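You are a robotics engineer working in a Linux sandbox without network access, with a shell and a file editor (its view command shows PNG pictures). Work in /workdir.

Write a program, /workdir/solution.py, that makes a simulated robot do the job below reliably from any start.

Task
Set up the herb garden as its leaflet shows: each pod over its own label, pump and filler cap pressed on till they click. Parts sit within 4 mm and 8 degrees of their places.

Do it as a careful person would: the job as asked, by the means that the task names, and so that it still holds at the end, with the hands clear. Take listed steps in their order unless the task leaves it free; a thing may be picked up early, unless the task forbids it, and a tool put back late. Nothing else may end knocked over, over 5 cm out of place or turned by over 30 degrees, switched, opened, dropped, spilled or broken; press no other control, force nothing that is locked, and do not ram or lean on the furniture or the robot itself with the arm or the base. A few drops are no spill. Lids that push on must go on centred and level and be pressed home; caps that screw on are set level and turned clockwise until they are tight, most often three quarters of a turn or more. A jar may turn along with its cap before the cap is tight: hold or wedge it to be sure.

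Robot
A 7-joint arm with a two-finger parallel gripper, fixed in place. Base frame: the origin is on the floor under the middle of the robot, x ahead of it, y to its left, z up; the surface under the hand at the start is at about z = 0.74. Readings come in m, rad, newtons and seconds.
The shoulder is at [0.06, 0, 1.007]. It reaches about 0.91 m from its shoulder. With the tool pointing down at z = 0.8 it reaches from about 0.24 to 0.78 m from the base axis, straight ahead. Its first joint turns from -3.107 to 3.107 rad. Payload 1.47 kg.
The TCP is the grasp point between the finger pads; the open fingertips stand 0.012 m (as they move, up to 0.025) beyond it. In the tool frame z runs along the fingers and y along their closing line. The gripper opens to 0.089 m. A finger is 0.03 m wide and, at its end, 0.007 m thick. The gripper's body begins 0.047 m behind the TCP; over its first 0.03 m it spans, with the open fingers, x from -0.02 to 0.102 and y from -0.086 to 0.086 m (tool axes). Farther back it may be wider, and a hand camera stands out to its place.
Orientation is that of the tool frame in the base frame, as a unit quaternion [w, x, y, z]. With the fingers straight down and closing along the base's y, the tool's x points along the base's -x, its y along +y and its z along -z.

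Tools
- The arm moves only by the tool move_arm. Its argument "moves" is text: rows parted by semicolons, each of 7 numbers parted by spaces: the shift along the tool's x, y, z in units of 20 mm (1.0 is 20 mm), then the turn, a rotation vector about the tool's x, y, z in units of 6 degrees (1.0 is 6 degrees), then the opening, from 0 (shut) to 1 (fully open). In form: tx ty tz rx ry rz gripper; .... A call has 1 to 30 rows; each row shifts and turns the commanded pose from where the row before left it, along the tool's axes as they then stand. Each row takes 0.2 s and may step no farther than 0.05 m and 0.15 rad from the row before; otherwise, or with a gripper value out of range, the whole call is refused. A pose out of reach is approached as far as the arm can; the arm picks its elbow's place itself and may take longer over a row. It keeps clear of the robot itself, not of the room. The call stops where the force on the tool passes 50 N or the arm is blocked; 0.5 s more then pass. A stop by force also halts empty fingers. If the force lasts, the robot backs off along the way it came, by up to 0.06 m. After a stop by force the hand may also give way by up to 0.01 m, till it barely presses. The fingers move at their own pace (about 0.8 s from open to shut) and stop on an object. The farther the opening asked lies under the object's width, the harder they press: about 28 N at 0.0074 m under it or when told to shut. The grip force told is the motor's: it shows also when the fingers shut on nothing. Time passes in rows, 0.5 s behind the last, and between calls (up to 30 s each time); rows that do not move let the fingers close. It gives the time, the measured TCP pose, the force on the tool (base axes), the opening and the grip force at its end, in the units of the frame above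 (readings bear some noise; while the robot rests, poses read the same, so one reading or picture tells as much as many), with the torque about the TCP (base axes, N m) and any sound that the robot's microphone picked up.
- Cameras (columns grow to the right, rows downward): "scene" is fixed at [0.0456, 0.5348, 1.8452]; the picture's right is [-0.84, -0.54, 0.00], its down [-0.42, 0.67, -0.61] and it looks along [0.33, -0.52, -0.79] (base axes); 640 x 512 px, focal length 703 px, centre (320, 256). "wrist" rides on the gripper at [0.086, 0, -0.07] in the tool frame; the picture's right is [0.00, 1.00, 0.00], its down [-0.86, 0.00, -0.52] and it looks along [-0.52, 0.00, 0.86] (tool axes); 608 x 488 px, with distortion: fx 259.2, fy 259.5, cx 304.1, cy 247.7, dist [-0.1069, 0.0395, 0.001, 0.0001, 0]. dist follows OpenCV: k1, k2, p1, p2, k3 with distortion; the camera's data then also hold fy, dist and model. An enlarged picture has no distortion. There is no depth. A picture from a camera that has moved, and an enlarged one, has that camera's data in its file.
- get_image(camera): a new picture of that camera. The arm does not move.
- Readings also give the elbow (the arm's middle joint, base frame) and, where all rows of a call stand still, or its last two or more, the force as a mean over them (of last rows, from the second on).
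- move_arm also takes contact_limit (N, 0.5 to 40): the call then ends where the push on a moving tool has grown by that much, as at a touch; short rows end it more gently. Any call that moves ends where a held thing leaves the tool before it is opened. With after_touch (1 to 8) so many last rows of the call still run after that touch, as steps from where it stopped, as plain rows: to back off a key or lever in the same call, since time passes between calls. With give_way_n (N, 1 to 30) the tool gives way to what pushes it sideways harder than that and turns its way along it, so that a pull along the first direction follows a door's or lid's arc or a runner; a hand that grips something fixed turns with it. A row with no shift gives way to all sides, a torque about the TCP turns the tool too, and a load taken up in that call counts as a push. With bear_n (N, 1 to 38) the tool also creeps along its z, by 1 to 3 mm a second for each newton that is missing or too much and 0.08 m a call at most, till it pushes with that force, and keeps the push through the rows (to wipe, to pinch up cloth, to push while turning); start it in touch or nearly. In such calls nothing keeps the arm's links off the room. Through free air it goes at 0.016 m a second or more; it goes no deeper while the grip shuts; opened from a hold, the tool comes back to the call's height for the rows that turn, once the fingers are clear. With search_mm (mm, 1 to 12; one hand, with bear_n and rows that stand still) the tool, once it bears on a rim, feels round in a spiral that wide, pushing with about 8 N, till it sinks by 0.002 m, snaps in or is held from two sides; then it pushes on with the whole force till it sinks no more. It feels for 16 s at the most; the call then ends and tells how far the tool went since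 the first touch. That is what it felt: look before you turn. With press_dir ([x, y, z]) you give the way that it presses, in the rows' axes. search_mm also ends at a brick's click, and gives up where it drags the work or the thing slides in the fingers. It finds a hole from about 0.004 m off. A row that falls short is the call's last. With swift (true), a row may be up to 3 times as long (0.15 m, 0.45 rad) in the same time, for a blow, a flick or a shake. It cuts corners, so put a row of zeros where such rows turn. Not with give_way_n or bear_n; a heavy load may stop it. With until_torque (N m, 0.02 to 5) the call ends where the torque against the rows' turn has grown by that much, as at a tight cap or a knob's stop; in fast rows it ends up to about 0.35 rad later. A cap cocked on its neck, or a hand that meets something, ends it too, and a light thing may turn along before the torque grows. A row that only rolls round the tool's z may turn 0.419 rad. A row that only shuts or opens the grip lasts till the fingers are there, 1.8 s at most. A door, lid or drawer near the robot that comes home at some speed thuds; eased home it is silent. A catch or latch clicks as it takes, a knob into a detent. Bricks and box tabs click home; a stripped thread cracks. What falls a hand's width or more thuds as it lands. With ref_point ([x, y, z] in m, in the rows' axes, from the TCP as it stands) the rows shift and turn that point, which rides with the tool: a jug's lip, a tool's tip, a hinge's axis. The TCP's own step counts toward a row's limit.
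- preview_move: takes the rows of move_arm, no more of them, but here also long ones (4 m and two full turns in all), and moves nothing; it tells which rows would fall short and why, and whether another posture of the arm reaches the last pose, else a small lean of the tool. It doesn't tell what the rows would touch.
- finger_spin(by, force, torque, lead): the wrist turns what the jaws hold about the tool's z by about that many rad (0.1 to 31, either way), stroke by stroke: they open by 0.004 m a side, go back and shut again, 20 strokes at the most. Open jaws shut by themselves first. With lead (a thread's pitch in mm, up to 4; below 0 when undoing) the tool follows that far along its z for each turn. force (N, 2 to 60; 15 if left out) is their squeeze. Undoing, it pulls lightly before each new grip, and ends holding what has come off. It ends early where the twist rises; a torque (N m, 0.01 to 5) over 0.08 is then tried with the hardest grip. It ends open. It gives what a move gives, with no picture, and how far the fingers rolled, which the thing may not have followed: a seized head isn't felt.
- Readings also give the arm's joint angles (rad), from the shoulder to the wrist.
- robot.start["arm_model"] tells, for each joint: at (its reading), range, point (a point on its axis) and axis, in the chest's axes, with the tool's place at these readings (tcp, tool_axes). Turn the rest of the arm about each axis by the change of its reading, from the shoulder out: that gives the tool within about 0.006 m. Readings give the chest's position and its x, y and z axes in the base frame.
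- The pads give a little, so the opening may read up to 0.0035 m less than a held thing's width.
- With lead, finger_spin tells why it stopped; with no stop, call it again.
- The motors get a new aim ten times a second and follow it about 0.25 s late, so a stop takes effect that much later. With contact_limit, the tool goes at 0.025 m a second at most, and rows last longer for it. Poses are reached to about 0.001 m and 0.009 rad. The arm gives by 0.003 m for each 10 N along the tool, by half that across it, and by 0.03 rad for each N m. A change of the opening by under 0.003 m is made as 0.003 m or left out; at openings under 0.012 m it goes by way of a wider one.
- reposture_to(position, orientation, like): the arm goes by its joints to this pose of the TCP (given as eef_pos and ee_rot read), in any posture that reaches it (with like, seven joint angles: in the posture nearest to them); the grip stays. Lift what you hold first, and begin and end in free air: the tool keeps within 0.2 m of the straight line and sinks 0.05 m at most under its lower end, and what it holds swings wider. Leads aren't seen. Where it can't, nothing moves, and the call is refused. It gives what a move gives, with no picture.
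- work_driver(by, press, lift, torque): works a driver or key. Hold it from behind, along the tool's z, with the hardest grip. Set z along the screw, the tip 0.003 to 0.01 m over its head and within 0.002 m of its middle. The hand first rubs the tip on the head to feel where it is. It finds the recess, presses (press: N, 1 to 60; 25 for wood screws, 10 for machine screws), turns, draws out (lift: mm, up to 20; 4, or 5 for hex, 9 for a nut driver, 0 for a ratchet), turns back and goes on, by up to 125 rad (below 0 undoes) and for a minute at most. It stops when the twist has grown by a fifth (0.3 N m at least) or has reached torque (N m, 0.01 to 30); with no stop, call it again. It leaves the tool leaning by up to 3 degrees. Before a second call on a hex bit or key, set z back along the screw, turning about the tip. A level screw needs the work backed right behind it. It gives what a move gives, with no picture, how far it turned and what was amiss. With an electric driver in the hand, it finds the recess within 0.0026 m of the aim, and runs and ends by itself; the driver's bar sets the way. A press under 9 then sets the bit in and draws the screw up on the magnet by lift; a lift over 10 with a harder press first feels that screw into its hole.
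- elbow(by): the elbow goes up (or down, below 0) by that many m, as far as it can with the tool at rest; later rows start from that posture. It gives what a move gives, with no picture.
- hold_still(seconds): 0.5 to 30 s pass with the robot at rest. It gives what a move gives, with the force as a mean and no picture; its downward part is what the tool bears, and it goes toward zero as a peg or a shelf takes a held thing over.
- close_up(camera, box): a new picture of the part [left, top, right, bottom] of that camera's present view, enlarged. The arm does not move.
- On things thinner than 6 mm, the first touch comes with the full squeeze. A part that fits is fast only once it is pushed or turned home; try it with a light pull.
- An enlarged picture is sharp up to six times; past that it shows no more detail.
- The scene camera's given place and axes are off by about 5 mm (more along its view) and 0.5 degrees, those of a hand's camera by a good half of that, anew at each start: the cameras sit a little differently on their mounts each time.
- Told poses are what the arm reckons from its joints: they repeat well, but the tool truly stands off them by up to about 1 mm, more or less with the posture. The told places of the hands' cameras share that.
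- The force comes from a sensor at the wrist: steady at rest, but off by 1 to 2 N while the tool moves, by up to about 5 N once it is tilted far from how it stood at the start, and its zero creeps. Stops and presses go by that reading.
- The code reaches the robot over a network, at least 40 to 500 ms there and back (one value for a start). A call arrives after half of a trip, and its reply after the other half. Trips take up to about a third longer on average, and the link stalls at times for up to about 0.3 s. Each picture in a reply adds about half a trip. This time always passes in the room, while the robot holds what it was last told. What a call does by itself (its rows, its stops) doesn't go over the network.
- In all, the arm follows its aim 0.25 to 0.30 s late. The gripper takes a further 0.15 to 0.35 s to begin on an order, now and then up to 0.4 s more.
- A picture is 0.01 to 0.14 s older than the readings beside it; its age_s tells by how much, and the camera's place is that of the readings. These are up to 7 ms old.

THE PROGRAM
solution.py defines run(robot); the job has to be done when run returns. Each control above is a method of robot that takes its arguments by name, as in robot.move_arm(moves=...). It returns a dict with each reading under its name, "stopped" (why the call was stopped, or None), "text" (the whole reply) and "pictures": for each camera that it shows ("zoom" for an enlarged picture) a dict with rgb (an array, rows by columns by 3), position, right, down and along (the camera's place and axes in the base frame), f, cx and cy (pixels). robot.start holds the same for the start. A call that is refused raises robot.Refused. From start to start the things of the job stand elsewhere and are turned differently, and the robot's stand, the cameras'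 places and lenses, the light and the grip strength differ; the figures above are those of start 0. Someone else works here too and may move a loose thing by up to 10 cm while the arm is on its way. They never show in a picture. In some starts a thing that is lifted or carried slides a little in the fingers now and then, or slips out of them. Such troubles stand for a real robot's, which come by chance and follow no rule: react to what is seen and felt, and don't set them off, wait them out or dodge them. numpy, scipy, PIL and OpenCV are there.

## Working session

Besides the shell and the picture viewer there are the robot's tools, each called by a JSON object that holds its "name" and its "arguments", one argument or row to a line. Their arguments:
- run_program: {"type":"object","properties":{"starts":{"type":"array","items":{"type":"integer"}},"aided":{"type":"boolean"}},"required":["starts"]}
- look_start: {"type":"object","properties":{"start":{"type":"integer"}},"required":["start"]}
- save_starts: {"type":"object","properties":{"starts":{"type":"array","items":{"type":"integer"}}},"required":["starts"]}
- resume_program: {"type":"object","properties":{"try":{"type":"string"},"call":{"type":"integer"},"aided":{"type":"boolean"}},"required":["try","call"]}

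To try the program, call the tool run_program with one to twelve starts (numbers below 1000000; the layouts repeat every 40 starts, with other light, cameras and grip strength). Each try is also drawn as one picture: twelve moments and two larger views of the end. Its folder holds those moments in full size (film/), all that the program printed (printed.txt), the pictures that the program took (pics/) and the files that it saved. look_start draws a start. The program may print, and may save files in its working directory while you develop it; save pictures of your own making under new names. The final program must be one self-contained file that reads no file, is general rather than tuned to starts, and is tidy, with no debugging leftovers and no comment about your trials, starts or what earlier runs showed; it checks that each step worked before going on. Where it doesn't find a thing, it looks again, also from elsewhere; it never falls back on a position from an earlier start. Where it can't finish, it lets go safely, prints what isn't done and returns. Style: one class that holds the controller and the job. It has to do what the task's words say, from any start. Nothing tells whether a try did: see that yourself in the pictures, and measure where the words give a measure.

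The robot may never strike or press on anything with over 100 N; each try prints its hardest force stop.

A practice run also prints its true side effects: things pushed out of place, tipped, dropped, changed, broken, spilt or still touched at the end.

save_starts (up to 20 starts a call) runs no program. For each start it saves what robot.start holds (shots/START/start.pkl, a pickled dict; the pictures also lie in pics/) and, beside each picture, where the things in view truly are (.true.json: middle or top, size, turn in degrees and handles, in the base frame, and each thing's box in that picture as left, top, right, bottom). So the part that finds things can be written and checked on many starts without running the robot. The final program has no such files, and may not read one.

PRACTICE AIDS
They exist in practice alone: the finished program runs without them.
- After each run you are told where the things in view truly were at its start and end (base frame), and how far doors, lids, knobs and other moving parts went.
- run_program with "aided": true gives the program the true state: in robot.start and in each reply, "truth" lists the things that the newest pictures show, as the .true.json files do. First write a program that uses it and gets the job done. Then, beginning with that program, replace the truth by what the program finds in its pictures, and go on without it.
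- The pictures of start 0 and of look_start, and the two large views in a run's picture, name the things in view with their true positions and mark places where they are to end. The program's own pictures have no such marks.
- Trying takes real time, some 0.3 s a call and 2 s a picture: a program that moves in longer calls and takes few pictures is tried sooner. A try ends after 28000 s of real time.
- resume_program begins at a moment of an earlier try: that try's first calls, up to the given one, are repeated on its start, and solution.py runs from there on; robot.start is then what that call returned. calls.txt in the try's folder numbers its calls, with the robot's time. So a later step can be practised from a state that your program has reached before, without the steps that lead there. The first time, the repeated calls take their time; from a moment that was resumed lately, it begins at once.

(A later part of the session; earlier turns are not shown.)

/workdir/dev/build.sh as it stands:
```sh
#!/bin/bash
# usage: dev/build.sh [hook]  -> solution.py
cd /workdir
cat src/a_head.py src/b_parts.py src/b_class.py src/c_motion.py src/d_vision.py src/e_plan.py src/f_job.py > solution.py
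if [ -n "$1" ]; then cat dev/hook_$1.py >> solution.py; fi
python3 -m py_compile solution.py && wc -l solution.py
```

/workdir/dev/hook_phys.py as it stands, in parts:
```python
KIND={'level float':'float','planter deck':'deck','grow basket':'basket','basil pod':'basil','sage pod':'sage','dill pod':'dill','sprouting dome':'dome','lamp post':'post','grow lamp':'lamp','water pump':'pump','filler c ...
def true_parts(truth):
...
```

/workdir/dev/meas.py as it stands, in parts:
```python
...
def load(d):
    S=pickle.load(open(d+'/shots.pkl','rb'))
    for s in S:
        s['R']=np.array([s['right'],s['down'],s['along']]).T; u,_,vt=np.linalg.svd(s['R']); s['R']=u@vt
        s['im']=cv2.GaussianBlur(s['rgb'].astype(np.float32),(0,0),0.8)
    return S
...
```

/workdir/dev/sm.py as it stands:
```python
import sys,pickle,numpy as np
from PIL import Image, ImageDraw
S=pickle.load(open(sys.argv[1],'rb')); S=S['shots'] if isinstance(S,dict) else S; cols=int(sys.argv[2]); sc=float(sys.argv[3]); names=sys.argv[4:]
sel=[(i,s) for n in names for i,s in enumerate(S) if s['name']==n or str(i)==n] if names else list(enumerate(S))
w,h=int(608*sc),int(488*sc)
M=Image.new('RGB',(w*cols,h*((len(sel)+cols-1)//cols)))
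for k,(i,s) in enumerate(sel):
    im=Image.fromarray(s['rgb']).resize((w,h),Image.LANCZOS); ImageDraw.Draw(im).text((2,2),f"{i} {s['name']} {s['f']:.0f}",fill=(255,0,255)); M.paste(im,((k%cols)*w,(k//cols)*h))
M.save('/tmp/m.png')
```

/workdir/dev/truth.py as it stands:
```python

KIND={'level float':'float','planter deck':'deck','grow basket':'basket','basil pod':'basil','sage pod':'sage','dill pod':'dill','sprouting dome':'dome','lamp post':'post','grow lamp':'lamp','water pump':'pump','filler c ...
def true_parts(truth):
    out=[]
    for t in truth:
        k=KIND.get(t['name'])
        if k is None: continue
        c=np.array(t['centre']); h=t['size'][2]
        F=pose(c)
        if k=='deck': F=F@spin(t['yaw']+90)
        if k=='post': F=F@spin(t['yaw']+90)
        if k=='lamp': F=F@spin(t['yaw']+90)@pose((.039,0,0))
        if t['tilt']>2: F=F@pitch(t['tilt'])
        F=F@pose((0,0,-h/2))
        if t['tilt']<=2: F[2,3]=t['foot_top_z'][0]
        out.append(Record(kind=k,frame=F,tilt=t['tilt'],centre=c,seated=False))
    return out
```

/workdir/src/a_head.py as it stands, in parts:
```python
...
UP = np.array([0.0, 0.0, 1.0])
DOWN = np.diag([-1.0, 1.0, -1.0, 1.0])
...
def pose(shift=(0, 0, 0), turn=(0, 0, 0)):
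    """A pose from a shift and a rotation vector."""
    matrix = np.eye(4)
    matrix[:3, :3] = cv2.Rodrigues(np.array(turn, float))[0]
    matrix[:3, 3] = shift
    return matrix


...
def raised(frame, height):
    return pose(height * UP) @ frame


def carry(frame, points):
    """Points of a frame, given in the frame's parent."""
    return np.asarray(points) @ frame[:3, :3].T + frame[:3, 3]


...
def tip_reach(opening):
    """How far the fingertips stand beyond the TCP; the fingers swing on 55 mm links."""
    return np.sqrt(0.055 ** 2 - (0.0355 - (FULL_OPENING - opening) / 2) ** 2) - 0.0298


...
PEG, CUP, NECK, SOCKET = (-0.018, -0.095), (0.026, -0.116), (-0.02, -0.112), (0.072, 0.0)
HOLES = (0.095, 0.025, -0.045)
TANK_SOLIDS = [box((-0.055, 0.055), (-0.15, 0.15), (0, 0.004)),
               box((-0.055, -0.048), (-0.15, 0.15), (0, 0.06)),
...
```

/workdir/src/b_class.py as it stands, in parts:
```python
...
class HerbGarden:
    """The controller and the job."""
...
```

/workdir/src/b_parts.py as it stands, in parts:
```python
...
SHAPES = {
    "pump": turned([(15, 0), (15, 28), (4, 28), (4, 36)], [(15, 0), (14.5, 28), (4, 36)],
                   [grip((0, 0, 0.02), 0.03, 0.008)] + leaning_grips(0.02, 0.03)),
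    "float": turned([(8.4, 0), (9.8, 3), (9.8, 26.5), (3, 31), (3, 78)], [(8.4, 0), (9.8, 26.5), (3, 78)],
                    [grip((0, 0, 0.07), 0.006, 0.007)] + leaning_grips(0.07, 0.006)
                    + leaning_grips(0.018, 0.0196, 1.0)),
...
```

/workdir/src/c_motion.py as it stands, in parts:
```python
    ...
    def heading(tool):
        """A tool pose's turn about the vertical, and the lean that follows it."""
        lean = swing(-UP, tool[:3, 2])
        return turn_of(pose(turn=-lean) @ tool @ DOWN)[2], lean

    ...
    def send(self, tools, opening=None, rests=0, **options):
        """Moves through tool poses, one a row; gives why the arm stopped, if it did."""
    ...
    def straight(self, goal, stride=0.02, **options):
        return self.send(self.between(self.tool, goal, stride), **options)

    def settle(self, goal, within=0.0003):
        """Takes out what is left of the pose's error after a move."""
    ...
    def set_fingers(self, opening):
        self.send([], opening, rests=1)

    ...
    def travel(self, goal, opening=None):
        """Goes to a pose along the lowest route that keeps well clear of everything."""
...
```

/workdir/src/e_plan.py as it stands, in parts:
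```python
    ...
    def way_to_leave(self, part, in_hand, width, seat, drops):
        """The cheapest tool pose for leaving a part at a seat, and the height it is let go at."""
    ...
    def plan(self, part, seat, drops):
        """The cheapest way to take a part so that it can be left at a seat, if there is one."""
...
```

```bash
cd /workdir; cut -c1-420 runs/012_start15/log.txt; python3 dev/sm.py runs/012_start15/shots.pkl 5 0.45
```

```text
==== pump 0.19651930209493415 0.0
None
gripped part [-197.  -177.4    0. ] F [0.1 0.  0.2] w 0.0293 | ['time_s: 14.9', 'mean force: [0.26, 0.1, 0.17]', 'wrist_torque: [0.01, 0.05, -0.01]', 'gripper_force: 18.7', "joints allow a turn about the tool's z of: [2.443, -3.84]"]
dict_keys(['stopped', 'text', 'time_s', 'eef_pos', 'ee_rot', 'wrist_force', 'mean force', 'wrist_torque', 'width', 'gripper_force', 'joint angles', 'elbow', "joints allow a turn about the tool's z of", 'chest position', 'chest axes', 'truth', 'pictures'])
lifted part [-196.6 -177.    40.4] F [ 0.  -0.1 -0.2] w 0.0293 | ['time_s: 16.6', 'wrist_torque: [0.01, 0.0, 0.01]', 'gripper_force: 17.9', "joints allow a turn about the tool's z of: [2.269, -3.84]"]
drop 0
hover part [-18.9 -95.2  38.6] F [ 0.   0.2 -0.2] w 0.0293 | ['time_s: 27.3', 'wrist_torque: [-0.03, 0.0, 0.0]', 'gripper_force: 19.1', "joints allow a turn about the tool's z of: [0.524, -6.283]"]
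down part [-17.5 -94.8   9.2] F [-0.1  0.1  0.1] w 0.0293 | ['time_s: 30.8', 'wrist_torque: [-0.01, 0.0, 0.01]', 'gripper_force: 18.5', "joints allow a turn about the tool's z of: [0.524, -6.283]", "stopped in row 10: the force on the tool changed by as much as was asked; the commanded pose now lies on the row's line, as far along as the tool got"]
search part [-18.3 -95.3   9. ] F [ 0.8 -0.4  5.8] w 0.0293 | ['time_s: 48.3', 'mean force: [-0.68, 0.03, 7.66]', 'wrist_torque: [-0.07, -0.05, 0.0]', 'gripper_force: 17.6', "joints allow a turn about the tool's z of: [1.222, -6.283]", 'the tool went since the first touch: [-0.0011, 0.0002, -0.0003]']
press part [-15.5 -95.3  -3.7] F [-6.7  8.5 34.4] w 0.0288 | ['time_s: 51.3', 'mean force: [-6.41, 5.1, 28.88]', 'wrist_torque: [-0.37, 0.56, 0.05]', 'gripper_force: 15.7', "joints allow a turn about the tool's z of: [1.222, -6.283]", 'heard: snap']
[{'name': 'water pump', 'centre': [0.439, -0.265, 0.774], 'size': [0.03, 0.03, 0.036], 'yaw': 106.0, 'tilt': 0, 'foot_top_z': [0.756, 0.792]}, {'name': 'planter tank', 'centre': [0.475, -0.17, 0.778], 'size': [0.3, 0.145, 0.06], 'yaw': -90.0, 'tilt': 0, 'foot_top_z': [0.748, 0.808]}] [ 0.458 -0.17   0.748]
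==== float 0.0014927323302678709 0.0
None
gripped part [-1.401e+02 -3.601e+02  3.000e-01] F [ 0.1  0.3 -0.2] w 0.0059 | ['time_s: 71.5', 'mean force: [0.15, 0.26, -0.22]', 'wrist_torque: [-0.05, 0.02, 0.0]', 'gripper_force: 26.9', "joints allow a turn about the tool's z of: [1.571, -5.585]"]
dict_keys(['stopped', 'text', 'time_s', 'eef_pos', 'ee_rot', 'wrist_force', 'mean force', 'wrist_torque', 'width', 'gripper_force', 'joint angles', 'elbow', "joints allow a turn about the tool's z of", 'chest position', 'chest axes', 'truth', 'pictures'])
lifted part [-139.9 -360.6   40.1] F [ 0.   0.  -0.1] w 0.0059 | ['time_s: 73.3', 'wrist_torque: [0.0, 0.0, -0.01]', 'gripper_force: 26.5', "joints allow a turn about the tool's z of: [1.222, -5.585]"]
drop 0
hover part [  26.  -116.5   43.9] F [0.2 0.1 0.3] w 0.0059 | ['time_s: 83.7', 'wrist_torque: [-0.03, 0.03, 0.0]', 'gripper_force: 27.3', "joints allow a turn about the tool's z of: [2.094, -4.189]"]
down part [  26.1 -115.7    7.9] F [-0.5 -0.2  0.4] w 0.0059 | ['time_s: 87.5', 'wrist_torque: [0.0, 0.11, 0.0]', 'gripper_force: 26.5', "joints allow a turn about the tool's z of: [2.094, -4.712]", "stopped in row 12: the force on the tool changed by as much as was asked; the commanded pose now lies on the row's line, as far along as the tool got"]
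search part [  24.3 -114.     6.9] F [-0.8 -1.   7.4] w 0.0059 | ['time_s: 105.1', 'mean force: [-1.45, -0.69, 7.9]', 'wrist_torque: [-0.07, 0.07, 0.0]', 'gripper_force: 27.3', "joints allow a turn about the tool's z of: [2.094, -4.712]", 'the tool went since the first touch: [-0.0022, 0.0031, -0.0011]']
[{'name': 'level float', 'centre': [0.482, -0.287, 0.795], 'size': [0.02, 0.02, 0.078], 'yaw': 77.0, 'tilt': 0, 'foot_top_z': [0.756, 0.834]}, {'name': 'planter tank', 'centre': [0.474, -0.17, 0.778], 'size': [0.3, 0.145, 0.06], 'yaw': -91.0, 'tilt': 0, 'foot_top_z': [0.748, 0.808]}] [ 0.458 -0.17   0.748]
==== deck 1.4697532981267976 0.0
None
gripped part [-175.3   -0.3   -0.4] F [ 0.1 -0.1  0.3] w 0.0073 | ['time_s: 123.9', 'mean force: [0.06, -0.04, 0.28]', 'wrist_torque: [0.0, 0.01, 0.02]', 'gripper_force: 24.5', "joints allow a turn about the tool's z of: [2.618, -4.712]"]
dict_keys(['stopped', 'text', 'time_s', 'eef_pos', 'ee_rot', 'wrist_force', 'mean force', 'wrist_torque', 'width', 'gripper_force', 'joint angles', 'elbow', "joints allow a turn about the tool's z of", 'chest position', 'chest axes', 'truth', 'pictures'])
lifted part [-175.7   -0.4   39.6] F [ 0.   0.2 -1.2] w 0.0068 | ['time_s: 125.6', 'wrist_torque: [-0.05, 0.05, -0.01]', 'gripper_force: 24.5', "joints allow a turn about the tool's z of: [2.967, -4.712]"]
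drop 0.005
hover part [ 0.2  0.  94.4] F [ 0.3  0.1 -1.4] w 0.0068 | ['time_s: 134.8', 'wrist_torque: [-0.03, 0.09, 0.0]', 'gripper_force: 24.5', "joints allow a turn about the tool's z of: [1.92, -4.189]"]
down part [ 0.5 -0.1 59.7] F [ 0.2 -0.2 -0.1] w 0.0068 | ['time_s: 138.2', 'wrist_torque: [-0.16, 0.03, -0.04]', 'gripper_force: 24.9', "joints allow a turn about the tool's z of: [1.92, -4.014]"]
[{'name': 'planter deck', 'centre': [0.459, -0.17, 0.817], 'size': [0.291, 0.101, 0.026], 'yaw': -90.0, 'tilt': 5, 'foot_top_z': [0.8, 0.834]}, {'name': 'planter tank', 'centre': [0.474, -0.17, 0.778], 'size': [0.3, 0.145, 0.06], 'yaw': -91.0, 'tilt': 0, 'foot_top_z': [0.748, 0.808]}] [ 0.458 -0.17   0.748]
==== basket 1.900655891570345 0.0
None
gripped part [-215.4  320.8    0.4] F [ 0.4  0.1 -0.1] w 0.0405 | ['time_s: 161.7', 'mean force: [0.39, 0.14, 0.02]', 'wrist_torque: [-0.05, 0.07, 0.0]', 'gripper_force: 18.1', "joints allow a turn about the tool's z of: [2.269, -3.665]"]
dict_keys(['stopped', 'text', 'time_s', 'eef_pos', 'ee_rot', 'wrist_force', 'mean force', 'wrist_torque', 'width', 'gripper_force', 'joint angles', 'elbow', "joints allow a turn about the tool's z of", 'chest position', 'chest axes', 'truth', 'pictures'])
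lifted part [-215.6  320.7   39.5] F [ 0.1  0.3 -0.2] w 0.0405 | ['time_s: 164.1', 'wrist_torque: [-0.05, 0.01, 0.0]', 'gripper_force: 16.0', "joints allow a turn about the tool's z of: [2.094, -3.84]"]
drop 0.01
hover part [ 0.  95.1 71.7] F [-0.1  0.1 -0.1] w 0.0405 | ['time_s: 175.0', 'wrist_torque: [-0.03, -0.02, 0.0]', 'gripper_force: 15.7', "joints allow a turn about the tool's z of: [1.745, -4.363]"]
down part [-0.  95.1 31.6] F [ 0.2 -0.1  0.1] w 0.0405 | ['time_s: 178.7', 'wrist_torque: [0.0, 0.03, 0.0]', 'gripper_force: 15.7', "joints allow a turn about the tool's z of: [1.571, -4.363]"]
[{'name': 'grow basket', 'centre': [0.462, -0.074, 0.797], 'size': [0.052, 0.052, 0.05], 'yaw': 10.0, 'tilt': 5, 'foot_top_z': [0.77, 0.825]}, {'name': 'grow basket', 'centre': [0.353, 0.15, 0.773], 'size': [0.052, 0.052, 0.05], 'yaw': -90.0, 'tilt': 0, 'foot_top_z': [0.748, 0.798]}, {'name': 'grow basket', 'centre': [0.438, 0.15, 0.773], 'size': [0.052, 0.052, 0.05], 'yaw': -90.0, 'tilt': 0, 'foot_top_z': [0.748, 0.
==== basil 1.4906616753798756 0.0
None
gripped part [180.1 270.1  -7.1] F [ 0.2 -0.1  0.2] w 0.0297 | ['time_s: 198.1', 'mean force: [0.19, -0.06, 0.22]', 'wrist_torque: [0.01, 0.03, 0.0]', 'gripper_force: 18.9', "joints allow a turn about the tool's z of: [1.92, -5.411]"]
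dict_keys(['stopped', 'text', 'time_s', 'eef_pos', 'ee_rot', 'wrist_force', 'mean force', 'wrist_torque', 'width', 'gripper_force', 'joint angles', 'elbow', "joints allow a turn about the tool's z of", 'chest position', 'chest axes', 'truth', 'pictures'])
lifted part [180.8 270.4  32.6] F [0.4 0.3 0. ] w 0.0297 | ['time_s: 199.9', 'wrist_torque: [-0.06, 0.05, 0.0]', 'gripper_force: 18.5', "joints allow a turn about the tool's z of: [1.222, -5.411]"]
drop 0.01
hover part [-0.4 95.2 84.8] F [0.1 0.3 0.1] w 0.0297 | ['time_s: 209.6', 'wrist_torque: [-0.05, 0.02, 0.0]', 'gripper_force: 18.9', "joints allow a turn about the tool's z of: [0.349, -5.76]"]
down part [ 0.2 95.2 40.8] F [0.4 0.1 0.2] w 0.0297 | ['time_s: 213.5', 'wrist_torque: [-0.02, 0.05, 0.0]', 'gripper_force: 18.5', "joints allow a turn about the tool's z of: [0.349, -5.76]"]
[{'name': 'basil pod', 'centre': [0.461, -0.074, 0.804], 'size': [0.03, 0.03, 0.055], 'yaw': -14.0, 'tilt': 5, 'foot_top_z': [0.775, 0.832]}, {'name': 'planter tank', 'centre': [0.474, -0.17, 0.778], 'size': [0.3, 0.145, 0.06], 'yaw': -91.0, 'tilt': 0, 'foot_top_z': [0.748, 0.808]}] [ 0.458 -0.17   0.748]
==== dome 2.431300489107082 0.5549999999999999
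None
gripped part [-1.908e+02  2.345e+02 -2.000e-01] F [0.2 0.1 0.2] w 0.046 | ['time_s: 243.2', 'mean force: [0.25, 0.15, 0.13]', 'wrist_torque: [-0.02, 0.02, 0.0]', 'gripper_force: 6.7', "joints allow a turn about the tool's z of: [3.491, -3.84]"]
dict_keys(['stopped', 'text', 'time_s', 'eef_pos', 'ee_rot', 'wrist_force', 'mean force', 'wrist_torque', 'width', 'gripper_force', 'joint angles', 'elbow', "joints allow a turn about the tool's z of", 'chest position', 'chest axes', 'truth', 'pictures'])
lifted part [-190.9  234.8   40.5] F [0.  0.4 0. ] w 0.046 | ['time_s: 245.1', 'wrist_torque: [-0.06, -0.01, 0.01]', 'gripper_force: 6.8', "joints allow a turn about the tool's z of: [3.316, -4.014]"]
drop 0.01
hover part [-0.1 95.9 96.8] F [0.  0.3 0.1] w 0.046 | ['time_s: 254.7', 'wrist_torque: [-0.04, -0.01, 0.01]', 'gripper_force: 6.5', "joints allow a turn about the tool's z of: [3.491, -2.443]"]
down part [ 0.5 94.6 72.3] F [0.  0.2 0.4] w 0.046 | ['time_s: 257.7', 'wrist_torque: [-0.02, -0.01, 0.01]', 'gripper_force: 6.3', "joints allow a turn about the tool's z of: [3.491, -2.443]"]
[{'name': 'sprouting dome', 'centre': [0.457, -0.074, 0.829], 'size': [0.048, 0.048, 0.031], 'yaw': -78.0, 'tilt': 5, 'foot_top_z': [0.811, 0.846]}, {'name': 'sprouting dome', 'centre': [0.353, 0.065, 0.764], 'size': [0.048, 0.048, 0.031], 'yaw': -90.0, 'tilt': 0, 'foot_top_z': [0.748, 0.779]}, {'name': 'sprouting dome', 'centre': [0.427, 0.076, 0.764], 'size': [0.048, 0.048, 0.031], 'yaw': -74.0, 'tilt': 0, 'foot_to
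```

View /tmp/m.png

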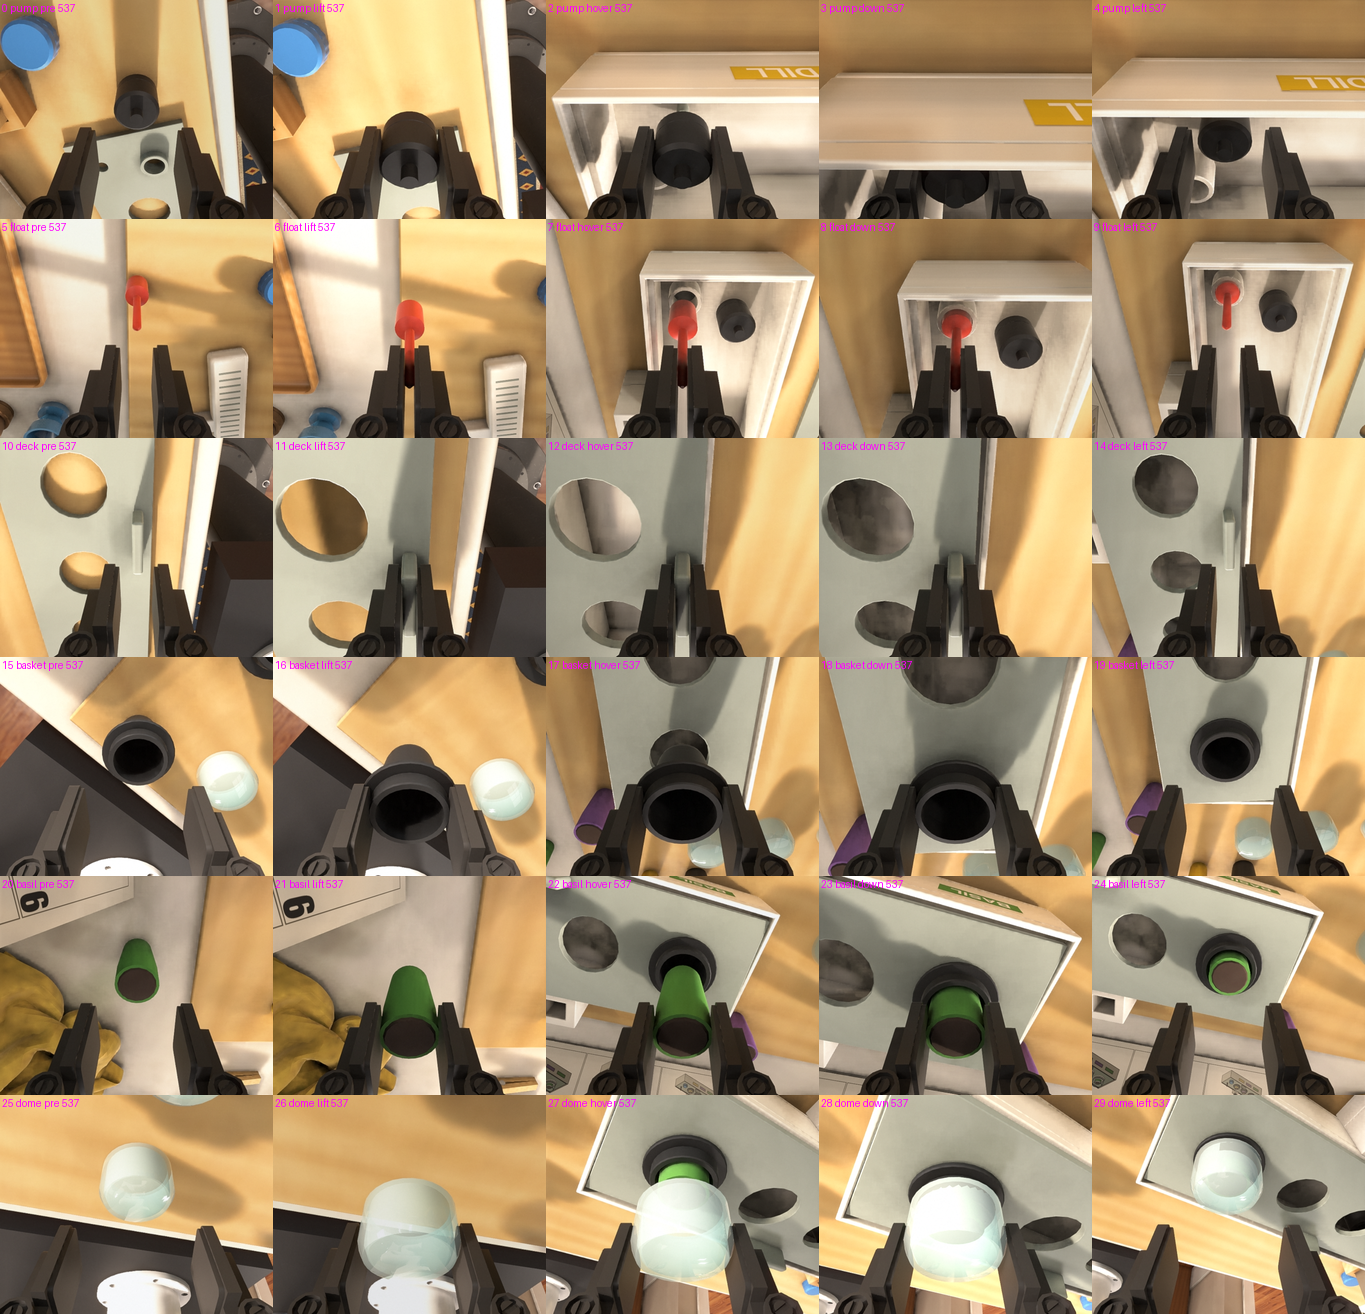

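```bash
cd /workdir; grep -v dict_keys runs/012_start17/log.txt | sed -e "s/\"joints allow[^\"]*\"//; s/the commanded pose now[^\"]*//" | cut -c1-330; python3 - <<'E'
import pickle
for n in (15,17):
    S=pickle.load(open(f'/workdir/runs/012_start{n}/shots.pkl','rb'))
    for s in S:
        if s['name'] in('deck lift','deck hover','deck down','deck left','pump down','pump hover'): print(s['name'],[ (t['centre'],t['tilt'],t['yaw']) for t in s['truth'] if t['name'][-4:]==s['name'][:4]])
E
```

```text
==== pump 1.7731922475772817 0.5549999999999999
None
gripped part [-137.6 -181.8    0. ] F [ 0.2 -0.4  0. ] w 0.03 | ['time_s: 13.4', 'mean force: [0.14, -0.22, -0.08]', 'wrist_torque: [0.04, 0.01, 0.01]', 'gripper_force: 18.1', ]
lifted part [-137.4 -181.5   40.3] F [ 0.  -0.2 -0.8] w 0.03 | ['time_s: 14.9', 'wrist_torque: [0.04, -0.01, 0.01]', 'gripper_force: 18.2', ]
drop 0
hover part [-17.6 -95.   38.7] F [ 0.  -0.1 -0.2] w 0.03 | ['time_s: 27.8', 'wrist_torque: [0.01, -0.01, -0.01]', 'gripper_force: 18.1', ]
down part [-18.4 -94.9   9.6] F [-0.3  0.5  0.3] w 0.03 | ['time_s: 30.7', 'wrist_torque: [-0.01, -0.06, 0.0]', 'gripper_force: 18.5', , "stopped in row 10: the force on the tool changed by as much as was asked; "]
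search part [-19.6 -94.3   9.7] F [-0.2 -0.1  1.4] w 0.03 | ['time_s: 37.0', 'mean force: [1.44, -0.17, 7.7]', 'wrist_torque: [0.02, 0.03, -0.01]', 'gripper_force: 17.7', , 'the tool went since the first touch: [-0.0019, 0.0015, 0.0006]', 'stopped in row 5: it sank and bears again, or is held from two sides; the commanded pose i
press part [-18.4 -94.9   0.3] F [-3.9  3.4 40.4] w 0.03 | ['time_s: 39.6', 'mean force: [-2.43, 2.24, 28.6]', 'wrist_torque: [0.62, -0.11, 0.1]', 'gripper_force: 14.8', , 'heard: snap']
[{'name': 'water pump', 'centre': [0.539, -0.315, 0.774], 'size': [0.03, 0.03, 0.036], 'yaw': 166.0, 'tilt': 0, 'foot_top_z': [0.756, 0.792]}, {'name': 'planter tank', 'centre': [0.575, -0.22, 0.778], 'size': [0.3, 0.145, 0.06], 'yaw': -90.0, 'tilt': 0, 'foot_top_z': [0.748, 0.808]}] [ 0.558 -0.22   0.748]
==== float 0.0014927323302678709 0.0
None
gripped part [-159.8 -382.3   -8.1] F [ 0.  -0.4  0.1] w 0.0061 | ['time_s: 60.8', 'mean force: [0.03, -0.15, 0.12]', 'wrist_torque: [0.06, 0.0, 0.0]', 'gripper_force: 26.3', ]
lifted part [-159.5 -381.9   32.4] F [-0.1 -0.3 -0.6] w 0.0061 | ['time_s: 62.3', 'wrist_torque: [0.06, -0.02, 0.0]', 'gripper_force: 27.0', ]
drop 0
hover part [  25.9 -115.3   42.9] F [-0.1 -0.3 -0.2] w 0.0061 | ['time_s: 71.2', 'wrist_torque: [0.04, -0.02, 0.0]', 'gripper_force: 26.7', ]
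down part [  25.7 -116.7    7.9] F [-0.5 -0.1  0.6] w 0.0061 | ['time_s: 74.5', 'wrist_torque: [0.04, -0.01, 0.0]', 'gripper_force: 26.8', , "stopped in row 12: the force on the tool changed by as much as was asked; "]
search part [  23.2 -114.4    6.6] F [ 1.  -4.9  7.8] w 0.0061 | ['time_s: 91.8', 'mean force: [-0.91, 0.11, 7.45]', 'wrist_torque: [-0.19, -0.11, 0.01]', 'gripper_force: 26.4', , 'the tool went since the first touch: [-0.004, 0.0037, -0.001]']
[{'name': 'level float', 'centre': [0.582, -0.337, 0.795], 'size': [0.02, 0.02, 0.078], 'yaw': -100.0, 'tilt': 0, 'foot_top_z': [0.756, 0.834]}, {'name': 'planter tank', 'centre': [0.574, -0.22, 0.778], 'size': [0.3, 0.145, 0.06], 'yaw': -91.0, 'tilt': 0, 'foot_top_z': [0.748, 0.808]}] [ 0.558 -0.22   0.748]
==== deck 0.6547917288401075 0.0
None
gripped part [-1.75e+02 -4.00e-01  1.00e-01] F [ 0.1 -0.3 -0.2] w 0.0071 | ['time_s: 105.8', 'mean force: [-0.08, -0.31, -0.11]', 'wrist_torque: [0.06, -0.02, 0.02]', 'gripper_force: 24.7', ]
lifted part [-174.7    0.4   40.1] F [-0.4 -0.2 -1.4] w 0.0067 | ['time_s: 107.3', 'wrist_torque: [0.02, 0.0, 0.0]', 'gripper_force: 25.1', ]
drop 0.005
hover part [-0.4 -0.5 94. ] F [ 0.2 -0.1 -1.3] w 0.0067 | ['time_s: 114.3', 'wrist_torque: [0.01, 0.07, 0.0]', 'gripper_force: 24.7', ]
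down part [ 0.2  0.7 59.7] F [-0.5 -0.5  0.5] w 0.0071 | ['time_s: 117.0', 'wrist_torque: [0.2, -0.12, 0.04]', 'gripper_force: 24.5', ]
[{'name': 'planter deck', 'centre': [0.558, -0.219, 0.817], 'size': [0.291, 0.101, 0.026], 'yaw': -90.0, 'tilt': 5, 'foot_top_z': [0.8, 0.834]}, {'name': 'planter tank', 'centre': [0.574, -0.22, 0.778], 'size': [0.3, 0.145, 0.06], 'yaw': -91.0, 'tilt': 0, 'foot_top_z': [0.748, 0.808]}] [ 0.558 -0.22   0.748]
==== basket 1.115236393367328 0.0
None
gripped part [-2.322e+02  3.274e+02 -3.000e-01] F [ 0.1 -0.2  0. ] w 0.0407 | ['time_s: 139.1', 'mean force: [0.08, -0.25, -0.14]', 'wrist_torque: [0.03, 0.01, 0.0]', 'gripper_force: 17.3', ]
lifted part [-232.4  327.2   39.6] F [ 0.1 -0.4 -0.3] w 0.0407 | ['time_s: 140.5', 'wrist_torque: [0.07, 0.0, 0.0]', 'gripper_force: 16.7', ]
drop 0.01
hover part [-0.5 94.8 71.8] F [-0.1 -0.2 -0.8] w 0.0407 | ['time_s: 152.7', 'wrist_torque: [0.03, -0.03, 0.01]', 'gripper_force: 16.7', ]
down part [ 0.3 95.9 31.6] F [-0.2  0.1 -0.4] w 0.0407 | ['time_s: 155.5', 'wrist_torque: [-0.01, -0.03, 0.01]', 'gripper_force: 16.6', ]
[{'name': 'grow basket', 'centre': [0.561, -0.125, 0.797], 'size': [0.052, 0.052, 0.05], 'yaw': 62.0, 'tilt': 5, 'foot_top_z': [0.769, 0.825]}, {'name': 'grow basket', 'centre': [0.454, 0.09, 0.773], 'size': [0.052, 0.052, 0.05], 'yaw': 39.0, 'tilt': 0, 'foot_top_z': [0.748, 0.798]}, {'name': 'grow basket', 'centre': [0.538, 0.1
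==== basil 1.512402561008376 0.0
None
gripped part [125.1  30.    0.5] F [-0.1 -0.2 -0.5] w 0.0296 | ['time_s: 173.4', 'mean force: [0.05, -0.14, -0.29]', 'wrist_torque: [0.03, -0.02, 0.02]', 'gripper_force: 18.4', ]
lifted part [124.9  29.6  40.5] F [ 0.1 -0.1 -0.5] w 0.0296 | ['time_s: 174.8', 'wrist_torque: [0.01, 0.02, 0.01]', 'gripper_force: 18.0', ]
drop 0.01
hover part [-0.4 95.2 85.2] F [-0.1 -0.1 -0.2] w 0.0296 | ['time_s: 183.7', 'wrist_torque: [0.01, -0.01, 0.0]', 'gripper_force: 17.8', ]
down part [-0.3 95.1 38.9] F [-0.1  0.  -0.1] w 0.0296 | ['time_s: 187.0', 'wrist_torque: [0.0, -0.02, 0.01]', 'gripper_force: 17.8', ]
[{'name': 'basil pod', 'centre': [0.558, -0.125, 0.803], 'size': [0.03, 0.03, 0.055], 'yaw': -53.0, 'tilt': 5, 'foot_top_z': [0.774, 0.832]}, {'name': 'planter tank', 'centre': [0.574, -0.22, 0.778], 'size': [0.3, 0.145, 0.06], 'yaw': -91.0, 'tilt': 0, 'foot_top_z': [0.748, 0.808]}] [ 0.558 -0.22   0.748]
==== dome 1.9194518744880587 0.5549999999999999
None
gripped part [-2.203e+02  2.512e+02  1.000e-01] F [ 0.3 -0.1 -0.4] w 0.046 | ['time_s: 207.3', 'mean force: [0.13, 0.01, -0.24]', 'wrist_torque: [-0.02, 0.04, 0.0]', 'gripper_force: 6.7', ]
lifted part [-220.   251.1   40.1] F [-0.2 -0.1 -0.4] w 0.046 | ['time_s: 208.8', 'wrist_torque: [0.0, -0.01, 0.01]', 'gripper_force: 6.6', ]
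drop 0.01
hover part [ 0.6 95.4 96.8] F [ 0.1 -0.5 -0.1] w 0.046 | ['time_s: 222.2', 'wrist_torque: [0.07, 0.02, 0.02]', 'gripper_force: 6.6', ]
down part [-0.3 95.4 72.2] F [0.1 0.2 0.1] w 0.046 | ['time_s: 224.5', 'wrist_torque: [-0.04, 0.02, 0.03]', 'gripper_force: 7.1', ]
[{'name': 'sprouting dome', 'centre': [0.556, -0.125, 0.828], 'size': [0.048, 0.048, 0.031], 'yaw': -29.0, 'tilt': 5, 'foot_top_z': [0.81, 0.847]}, {'name': 'sprouting dome', 'centre': [0.653, -0.023, 0.764], 'size': [0.048, 0.048, 0.031], 'yaw': 76.0, 'tilt': 0, 'foot_top_z': [0.748, 0.779]}, {'name': 'sprouting dome', 'centre'
pump hover [([0.439, -0.265, 0.804], 0, 108.0)]
pump down [([0.439, -0.265, 0.774], 0, 106.0)]
deck lift [([0.283, -0.17, 0.801], 0, -90.0)]
deck hover [([0.459, -0.17, 0.856], 0, -90.0)]
deck down [([0.459, -0.17, 0.821], 0, -90.0)]
deck left [([0.459, -0.17, 0.817], 5, -90.0)]
pump hover [([0.54, -0.315, 0.805], 1, 167.0)]
pump down [([0.539, -0.315, 0.774], 0, 166.0)]
deck lift [([0.384, -0.22, 0.801], 0, -90.0)]
deck hover [([0.558, -0.221, 0.855], 1, -90.0)]
deck down [([0.559, -0.219, 0.821], 0, -90.0)]
deck left [([0.558, -0.219, 0.817], 5, -90.0)]
```

```bash
cd /workdir
sed -i 's/TANK_SOLIDS = \[box((-0.055, 0.055), (-0.15, 0.15), (0, 0.004))/TANK_SOLIDS = [box((-0.055, 0.055), (-0.15, 0.15), (0, 0.008))/' src/a_head.py
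cat dev/truth.py > dev/hook_phys.py; cat >> dev/hook_phys.py <<'E'
def run(robot):
    import pickle
    j=HerbGarden(robot); shots=[]; L=open('log.txt','w')
    def log(*a): print(*a,file=L,flush=True)
    note=j.note
    def n2(r):
        note(r); j.last=r
        if 'heard' in r: log('   HEARD',r['heard'],r['time_s'])
        if j.held is not None and 'truth' in r:
            T=[p for p in true_parts(r['truth']) if p.kind==j.held.kind]; P=j.tool@j.in_hand; c=carry(P,[0,0,SHAPES[j.held.kind].solids[-1][0][2,3]])
            h={'pump':.036,'float':.078,'deck':.026,'basket':.05,'dome':.031,'cap':.016,'post':.19,'lamp':.028}.get(j.held.kind,.055)
            c=carry(P,[-.039 if j.held.kind=='lamp' else 0,0,h/2])
            if T:
                p=min(T,key=lambda p:norm(p.centre-c))
                if norm(p.centre-c)>.002 or p.tilt>1: log('   off',np.round((p.centre-c)@j.tool[:3,:3]*1e3,1),p.tilt,r['time_s'],r['width'],r['stopped'])
        return r
    j.note=n2
    post=[t for t in robot.start['truth'] if t['name']=='lamp post'][0]['centre']
    j.tank=j.bench=pose((post[0]+.1,post[1]+.2,.748)); j.parts=true_parts(robot.start['truth'])
    def snap(name,b=[164,140,444,364]):
        r=robot.close_up(camera='wrist',box=b); shots.append(dict(r['pictures']['zoom'],name=name,tool=j.tool.copy(),w=j.width,truth=r.get('truth'),in_hand=j.in_hand))
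    def state(tag):
        P=inv(j.tank)@j.tool@j.in_hand
        log(tag,'part',np.round(P[:3,3]*1e3,1).tolist(),'F',j.force,'w',j.width,j.last['gripper_force'],(j.last['stopped'] or '')[:60])
    steps=[('pump',(*PEG,.008),.035,.028),('float',(*CUP,.008),.04,0),('deck',(0,0,.054),.04,0)]
    steps+=[('basket',(0,y,.022),.05,0) for y in HOLES]+[(k,(0,y,.0255),.055,0) for k,y in zip(('basil','sage','dill'),HOLES)]+[('dome',(0,y,.062),.035,0) for y in HOLES]
    steps+=[('cap',(*NECK,.06),.02,.016),('post',(*SOCKET,.008),.07,0),('lamp',(*SOCKET,.175),.035,0)]
    try:
      for k,s,lead,press in steps:
        ps=[p for p in j.parts if p.kind==k and p.tilt<2 and not p.seated]
        if not ps: continue
        p=ps[0]; seat=j.tank@pose(s); drops=[0] if k in('pump','float','deck','cap','post','lamp') else [0,.003,.006,.01]
        w=j.plan(p,seat,drops); log('====',k,w and (w.cost,w.hold.cost))
        if not w: continue
        j.travel(w.tool@pose((0,0,-.05)),w.hold.width+.01); snap(k+' pre')
        T=[q for q in true_parts(shots[-1]['truth']) if q.kind==k]
        if not T or min(norm(q.centre-p.centre) for q in T)>.003: log('MOVED',p.centre,[q.centre for q in T]); p.seated=True; continue
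        j.straight(w.tool,contact_limit=6); j.settle(w.tool)
        j.set_fingers(w.hold.width-.004); j.held=p; j.in_hand=inv(w.hold.tool)
        j.straight(raised(j.tool,.04),rests=1); state('lifted'); snap(k+' lift')
        l=j.way_to_leave(p,j.in_hand,w.hold.width,seat,drops); log('drop',l.drop)
        hover=raised(l.tool,lead); j.travel(hover); j.settle(hover); state('hover'); snap(k+' hover')
        goal=raised(l.tool,l.drop if l.drop else -.006)
        st=j.straight(goal,stride=.004,contact_limit=4); state('down')
        if st and (inv(seat)@j.tool@j.in_hand)[2,3]>.005+l.drop:
            j.send([],rests=5,bear_n=8,search_mm=4); state('search')
            st=j.straight(raised(j.tool,-.06),stride=.004,contact_limit=4); state('down')
        j.held=None; j.set_fingers(w.hold.width+.006); p.frame=seat; p.seated=True
        j.straight(j.tool@pose((0,0,-.05)),rests=1); snap(k+' left')
        if press:
            op=.012 if k=='pump' else 0
            tool=seat@pose((0,0,press+tip_reach(op)))@pose(turn=j.heading(j.tool)[0]*UP)@DOWN
            j.straight(raised(tool,.012),opening=op,rests=4); j.in_hand=inv(tool)@seat
            j.straight(raised(tool,-.003),stride=.003,contact_limit=3); state('touch')
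            for f in (5,10,15,20,25,30,38):
                j.send([],rests=5,bear_n=f); state(f'bear {f}')
                if 'heard' in j.last: break
            j.straight(raised(j.tool,.05),rests=1); snap(k+' pressed')
        log([(np.round((t['centre']-j.tank[:3,3])*1e3).tolist(),t['yaw'],t['tilt']) for t in shots[-1]['truth'] if KIND.get(t['name'])==k or 'tank' in t['name']])
    except Exception as e: log('EXC',repr(e))
    finally:
        pickle.dump(shots,open('shots.pkl','wb'))
E
dev/build.sh phys
```

```text
576 solution.py
```

{"name": "run_program", "arguments": {
  "starts": [14,15,17,19],
  "aided": true
}}

```text
start 14: the program ran to its end; ended at 554 s after 282 calls; force stops 0; side effects: none; picture: runs/013_start14/film.png
truly, at the start (base frame, m): level float middle [0.376, -0.33, 0.787], turned -108.0 degrees; planter deck middle [0.403, -0.039, 0.761], turned 75.0 degrees; grow basket middle [0.368, 0.25, 0.773], turned -90.0 degrees; basil pod middle [0.682, 0.011, 0.775], turned -11.0 degrees; sprouting dome middle [0.368, 0.165, 0.764], turned -90.0 degrees; grow basket middle [0.462, 0.215, 0.773], turned -156.0 degrees; sage pod middle [0.549, 0.195, 0.775], turned -96.0 degrees; sprouting dome middle [0.654, 0.202, 0.764], turned -172.0 degrees; grow basket middle [0.562, 0.272, 0.773], turned 158.0 degrees; dill pod middle [0.641, 0.264, 0.775], turned 58.0 degrees; sprouting dome middle [0.541, 0.139, 0.764], turned -4.0 degrees; lamp post middle [0.458, -0.27, 0.843], turned -90.0 degrees; grow lamp middle [0.6, -0.373, 0.762], turned -9.0 degrees; water pump middle [0.683, -0.265, 0.766], turned 43.0 degrees; filler cap middle [0.44, -0.438, 0.756], turned 45.0 degrees; garden kit board middle [0.498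, -0.07, 0.756], turned -90.0 degrees
truly, at the end (base frame, m): level float middle [0.584, -0.186, 0.795], turned -32.0 degrees; planter deck middle [0.403, -0.039, 0.761], turned 75.0 degrees; grow basket middle [0.559, 0.024, 0.781], turned -60.0 degrees; basil pod middle [0.559, 0.023, 0.787], turned -18.0 degrees; sprouting dome middle [0.559, 0.026, 0.813], turned 30.0 degrees; grow basket middle [0.56, -0.046, 0.781], turned -111.0 degrees; sage pod middle [0.559, -0.047, 0.787], turned -128.0 degrees; sprouting dome middle [0.56, -0.045, 0.813], turned 9.0 degrees; grow basket middle [0.527, 0.252, 0.773], turned 161.0 degrees; dill pod middle [0.559, -0.115, 0.783], turned 11.0 degrees; sprouting dome middle [0.559, -0.116, 0.802], turned -19.0 degrees; lamp post middle [0.63, -0.071, 0.865], turned 0.0 degrees; grow lamp middle [0.589, -0.072, 0.951], turned -90.0 degrees; water pump middle [0.54, -0.165, 0.774], turned -148.0 degrees; filler cap middle [0.534, -0.196, 0.771], turned 127.0 degrees; planter tank middle [0.576, -0.07, 0.778], turned -90.0 degrees

start 15: the program ran to its end; ended at 649 s after 293 calls; force stops 0; side effects: none; picture: runs/013_start15/film.png
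truly, at the start (base frame, m): level float middle [0.318, -0.53, 0.787], turned -33.0 degrees; planter deck middle [0.283, -0.17, 0.761], turned -90.0 degrees; grow basket middle [0.242, 0.151, 0.773], turned 145.0 degrees; basil pod middle [0.639, 0.1, 0.767], turned 62.0 degrees; sprouting dome middle [0.268, 0.065, 0.764], turned -90.0 degrees; grow basket middle [0.353, 0.15, 0.773], turned -90.0 degrees; sage pod middle [0.542, 0.011, 0.775], turned 160.0 degrees; sprouting dome middle [0.353, 0.065, 0.764], turned -90.0 degrees; grow basket middle [0.438, 0.15, 0.773], turned -90.0 degrees; dill pod middle [0.502, 0.151, 0.775], turned -161.0 degrees; sprouting dome middle [0.427, 0.076, 0.764], turned -74.0 degrees; lamp post middle [0.358, -0.37, 0.843], turned -90.0 degrees; grow lamp middle [0.504, -0.446, 0.762], turned -169.0 degrees; water pump middle [0.261, -0.347, 0.766], turned -176.0 degrees; filler cap middle [0.316, -0.402, 0.756], turned -101.0 degrees; planter tank middle [0.475, -0.17, 0.778], turned -90.0 degrees
truly, at the end (base frame, m): level float middle [0.487, -0.286, 0.795], turned -30.0 degrees; planter deck middle [0.461, -0.171, 0.813], turned -90.0 degrees; grow basket middle [0.46, -0.075, 0.793], turned -63.0 degrees; basil pod middle [0.461, -0.075, 0.799], turned -11.0 degrees; sprouting dome middle [0.459, -0.075, 0.825], turned 167.0 degrees; grow basket middle [0.461, -0.145, 0.793], turned -76.0 degrees; sage pod middle [0.462, -0.144, 0.799], turned 150.0 degrees; sprouting dome middle [0.462, -0.145, 0.825], turned 135.0 degrees; grow basket middle [0.461, -0.215, 0.793], turned -151.0 degrees; dill pod middle [0.502, 0.15, 0.775], turned -149.0 degrees; sprouting dome middle [0.46, -0.215, 0.825], turned -148.0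 degrees; lamp post middle [0.534, -0.17, 0.865], turned -1.0 degrees; grow lamp middle [0.315, -0.169, 0.759], turned -89.0 degrees; filler cap middle [0.441, -0.283, 0.814], turned 65.0 degrees; planter tank middle [0.479, -0.17, 0.778], turned -90.0 degrees; garden kit board middle [0.398, -0.17, 0.756], turned -90.0 degrees

start 17: the program ran to its end; ended at 57 s after 31 calls; force stops 0; side effects: none; picture: runs/013_start17/film.png
truly, at the start (base frame, m): level float middle [0.398, -0.602, 0.779], turned 149.0 degrees; planter deck middle [0.383, -0.22, 0.761], turned -90.0 degrees; grow basket middle [0.326, 0.108, 0.773], turned -88.0 degrees; basil pod middle [0.683, -0.191, 0.775], turned -171.0 degrees; sprouting dome middle [0.337, 0.031, 0.764], turned 105.0 degrees; grow basket middle [0.454, 0.09, 0.773], turned 39.0 degrees; sage pod middle [0.557, 0.015, 0.775], turned 161.0 degrees; sprouting dome middle [0.653, -0.023, 0.764], turned 76.0 degrees; grow basket middle [0.538, 0.1, 0.773], turned -90.0 degrees; dill pod middle [0.482, -0.029, 0.775], turned -121.0 degrees; sprouting dome middle [0.715, 0.114, 0.756], turned 19.0 degrees; lamp post middle [0.458, -0.42, 0.843], turned -90.0 degrees; grow lamp middle [0.617, -0.535, 0.762], turned 10.0 degrees; water pump middle [0.42, -0.402, 0.766], turned 1.0 degrees; filler cap middle [0.331, -0.589, 0.756], turned -95.0 degrees; planter tank middle [0.575, -0.22, 0.778], turned -90.0 degrees
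truly, at the end (base frame, m): level float middle [0.398, -0.602, 0.779], turned 149.0 degrees; planter deck middle [0.383, -0.22, 0.761], turned -90.0 degrees; basil pod middle [0.683, -0.191, 0.775], turned -171.0 degrees; sprouting dome middle [0.337, 0.031, 0.764], turned 105.0 degrees; grow basket middle [0.454, 0.09, 0.773], turned 39.0 degrees; sage pod middle [0.557, 0.015, 0.775], turned 161.0 degrees; sprouting dome middle [0.653, -0.023, 0.764], turned 76.0 degrees; grow basket middle [0.538, 0.1, 0.773], turned -90.0 degrees; dill pod middle [0.482, -0.029, 0.775], turned -121.0 degrees; sprouting dome middle [0.715, 0.114, 0.756], turned 19.0 degrees; lamp post middle [0.458, -0.42, 0.843], turned -90.0 degrees; grow lamp middle [0.617, -0.535, 0.762], turned 10.0 degrees; water pump middle [0.54, -0.315, 0.774], turned 166.0 degrees; filler cap middle [0.331, -0.589, 0.756], turned -95.0 degrees; egg cup middle [0.603, -0.69, 0.762], turned -90.0 degrees; boiled egg middle [0.603, -0.771, 0.771], turned -90.0 degrees

start 19: the program ran to its end; ended at 494 s after 286 calls; force stops 0; side effects: none; picture: runs/013_start19/film.png
truly, at the start (base frame, m): level float middle [0.561, -0.574, 0.787], turned 157.0 degrees; planter deck middle [0.433, -0.22, 0.761], turned -90.0 degrees; grow basket middle [0.418, 0.1, 0.773], turned -90.0 degrees; basil pod middle [0.708, 0.031, 0.775], turned 12.0 degrees; sprouting dome middle [0.397, -0.01, 0.764], turned -126.0 degrees; grow basket middle [0.503, 0.1, 0.773], turned -90.0 degrees; sage pod middle [0.515, -0.192, 0.775], turned 166.0 degrees; sprouting dome middle [0.503, 0.015, 0.764], turned -90.0 degrees; grow basket middle [0.588, 0.1, 0.773], turned -90.0 degrees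; dill pod middle [0.643, 0.024, 0.775], turned -79.0 degrees; sprouting dome middle [0.678, 0.096, 0.764], turned 3.0 degrees; lamp post middle [0.508, -0.42, 0.843], turned -90.0 degrees; grow lamp middle [0.618, -0.489, 0.762], turned 0.0 degrees; water pump middle [0.419, -0.439, 0.766], turned 72.0 degrees; filler cap middle [0.464, -0.567, 0.756], turned -129.0 degrees; folded yellow t-shirt middle [0.504, 0.29, 0.771], turned -89.0 degrees
truly, at the end (base frame, m): level float middle [0.632, -0.347, 0.797], turned -155.0 degrees; planter deck middle [0.605, -0.221, 0.819], turned -91.0 degrees; grow basket middle [0.608, -0.125, 0.799], turned -121.0 degrees; basil pod middle [0.606, -0.125, 0.806], turned -1.0 degrees; sprouting dome middle [0.603, -0.125, 0.831], turned 128.0 degrees; grow basket middle [0.607, -0.196, 0.8], turned -121.0 degrees; sage pod middle [0.607, -0.197, 0.806], turned 166.0 degrees; sprouting dome middle [0.602, -0.197, 0.831], turned -74.0 degrees; grow basket middle [0.606, -0.265, 0.8], turned -125.0 degrees; dill pod middle [0.605, -0.265, 0.806], turned -106.0 degrees; sprouting dome middle [0.608, -0.265, 0.837], turned 90.0 degrees; lamp post middle [0.679, -0.221, 0.865], turned -1.0 degrees; grow lamp middle [0.618, -0.489, 0.762], turned 0.0 degrees; filler cap middle [0.582, -0.332, 0.819], turned -138.0 degrees; planter tank middle [0.624, -0.22, 0.778], turned -91.0 degrees; herb garden leaflet middle [0.871, -0.195, 0.873], turned -91.0 degrees
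```

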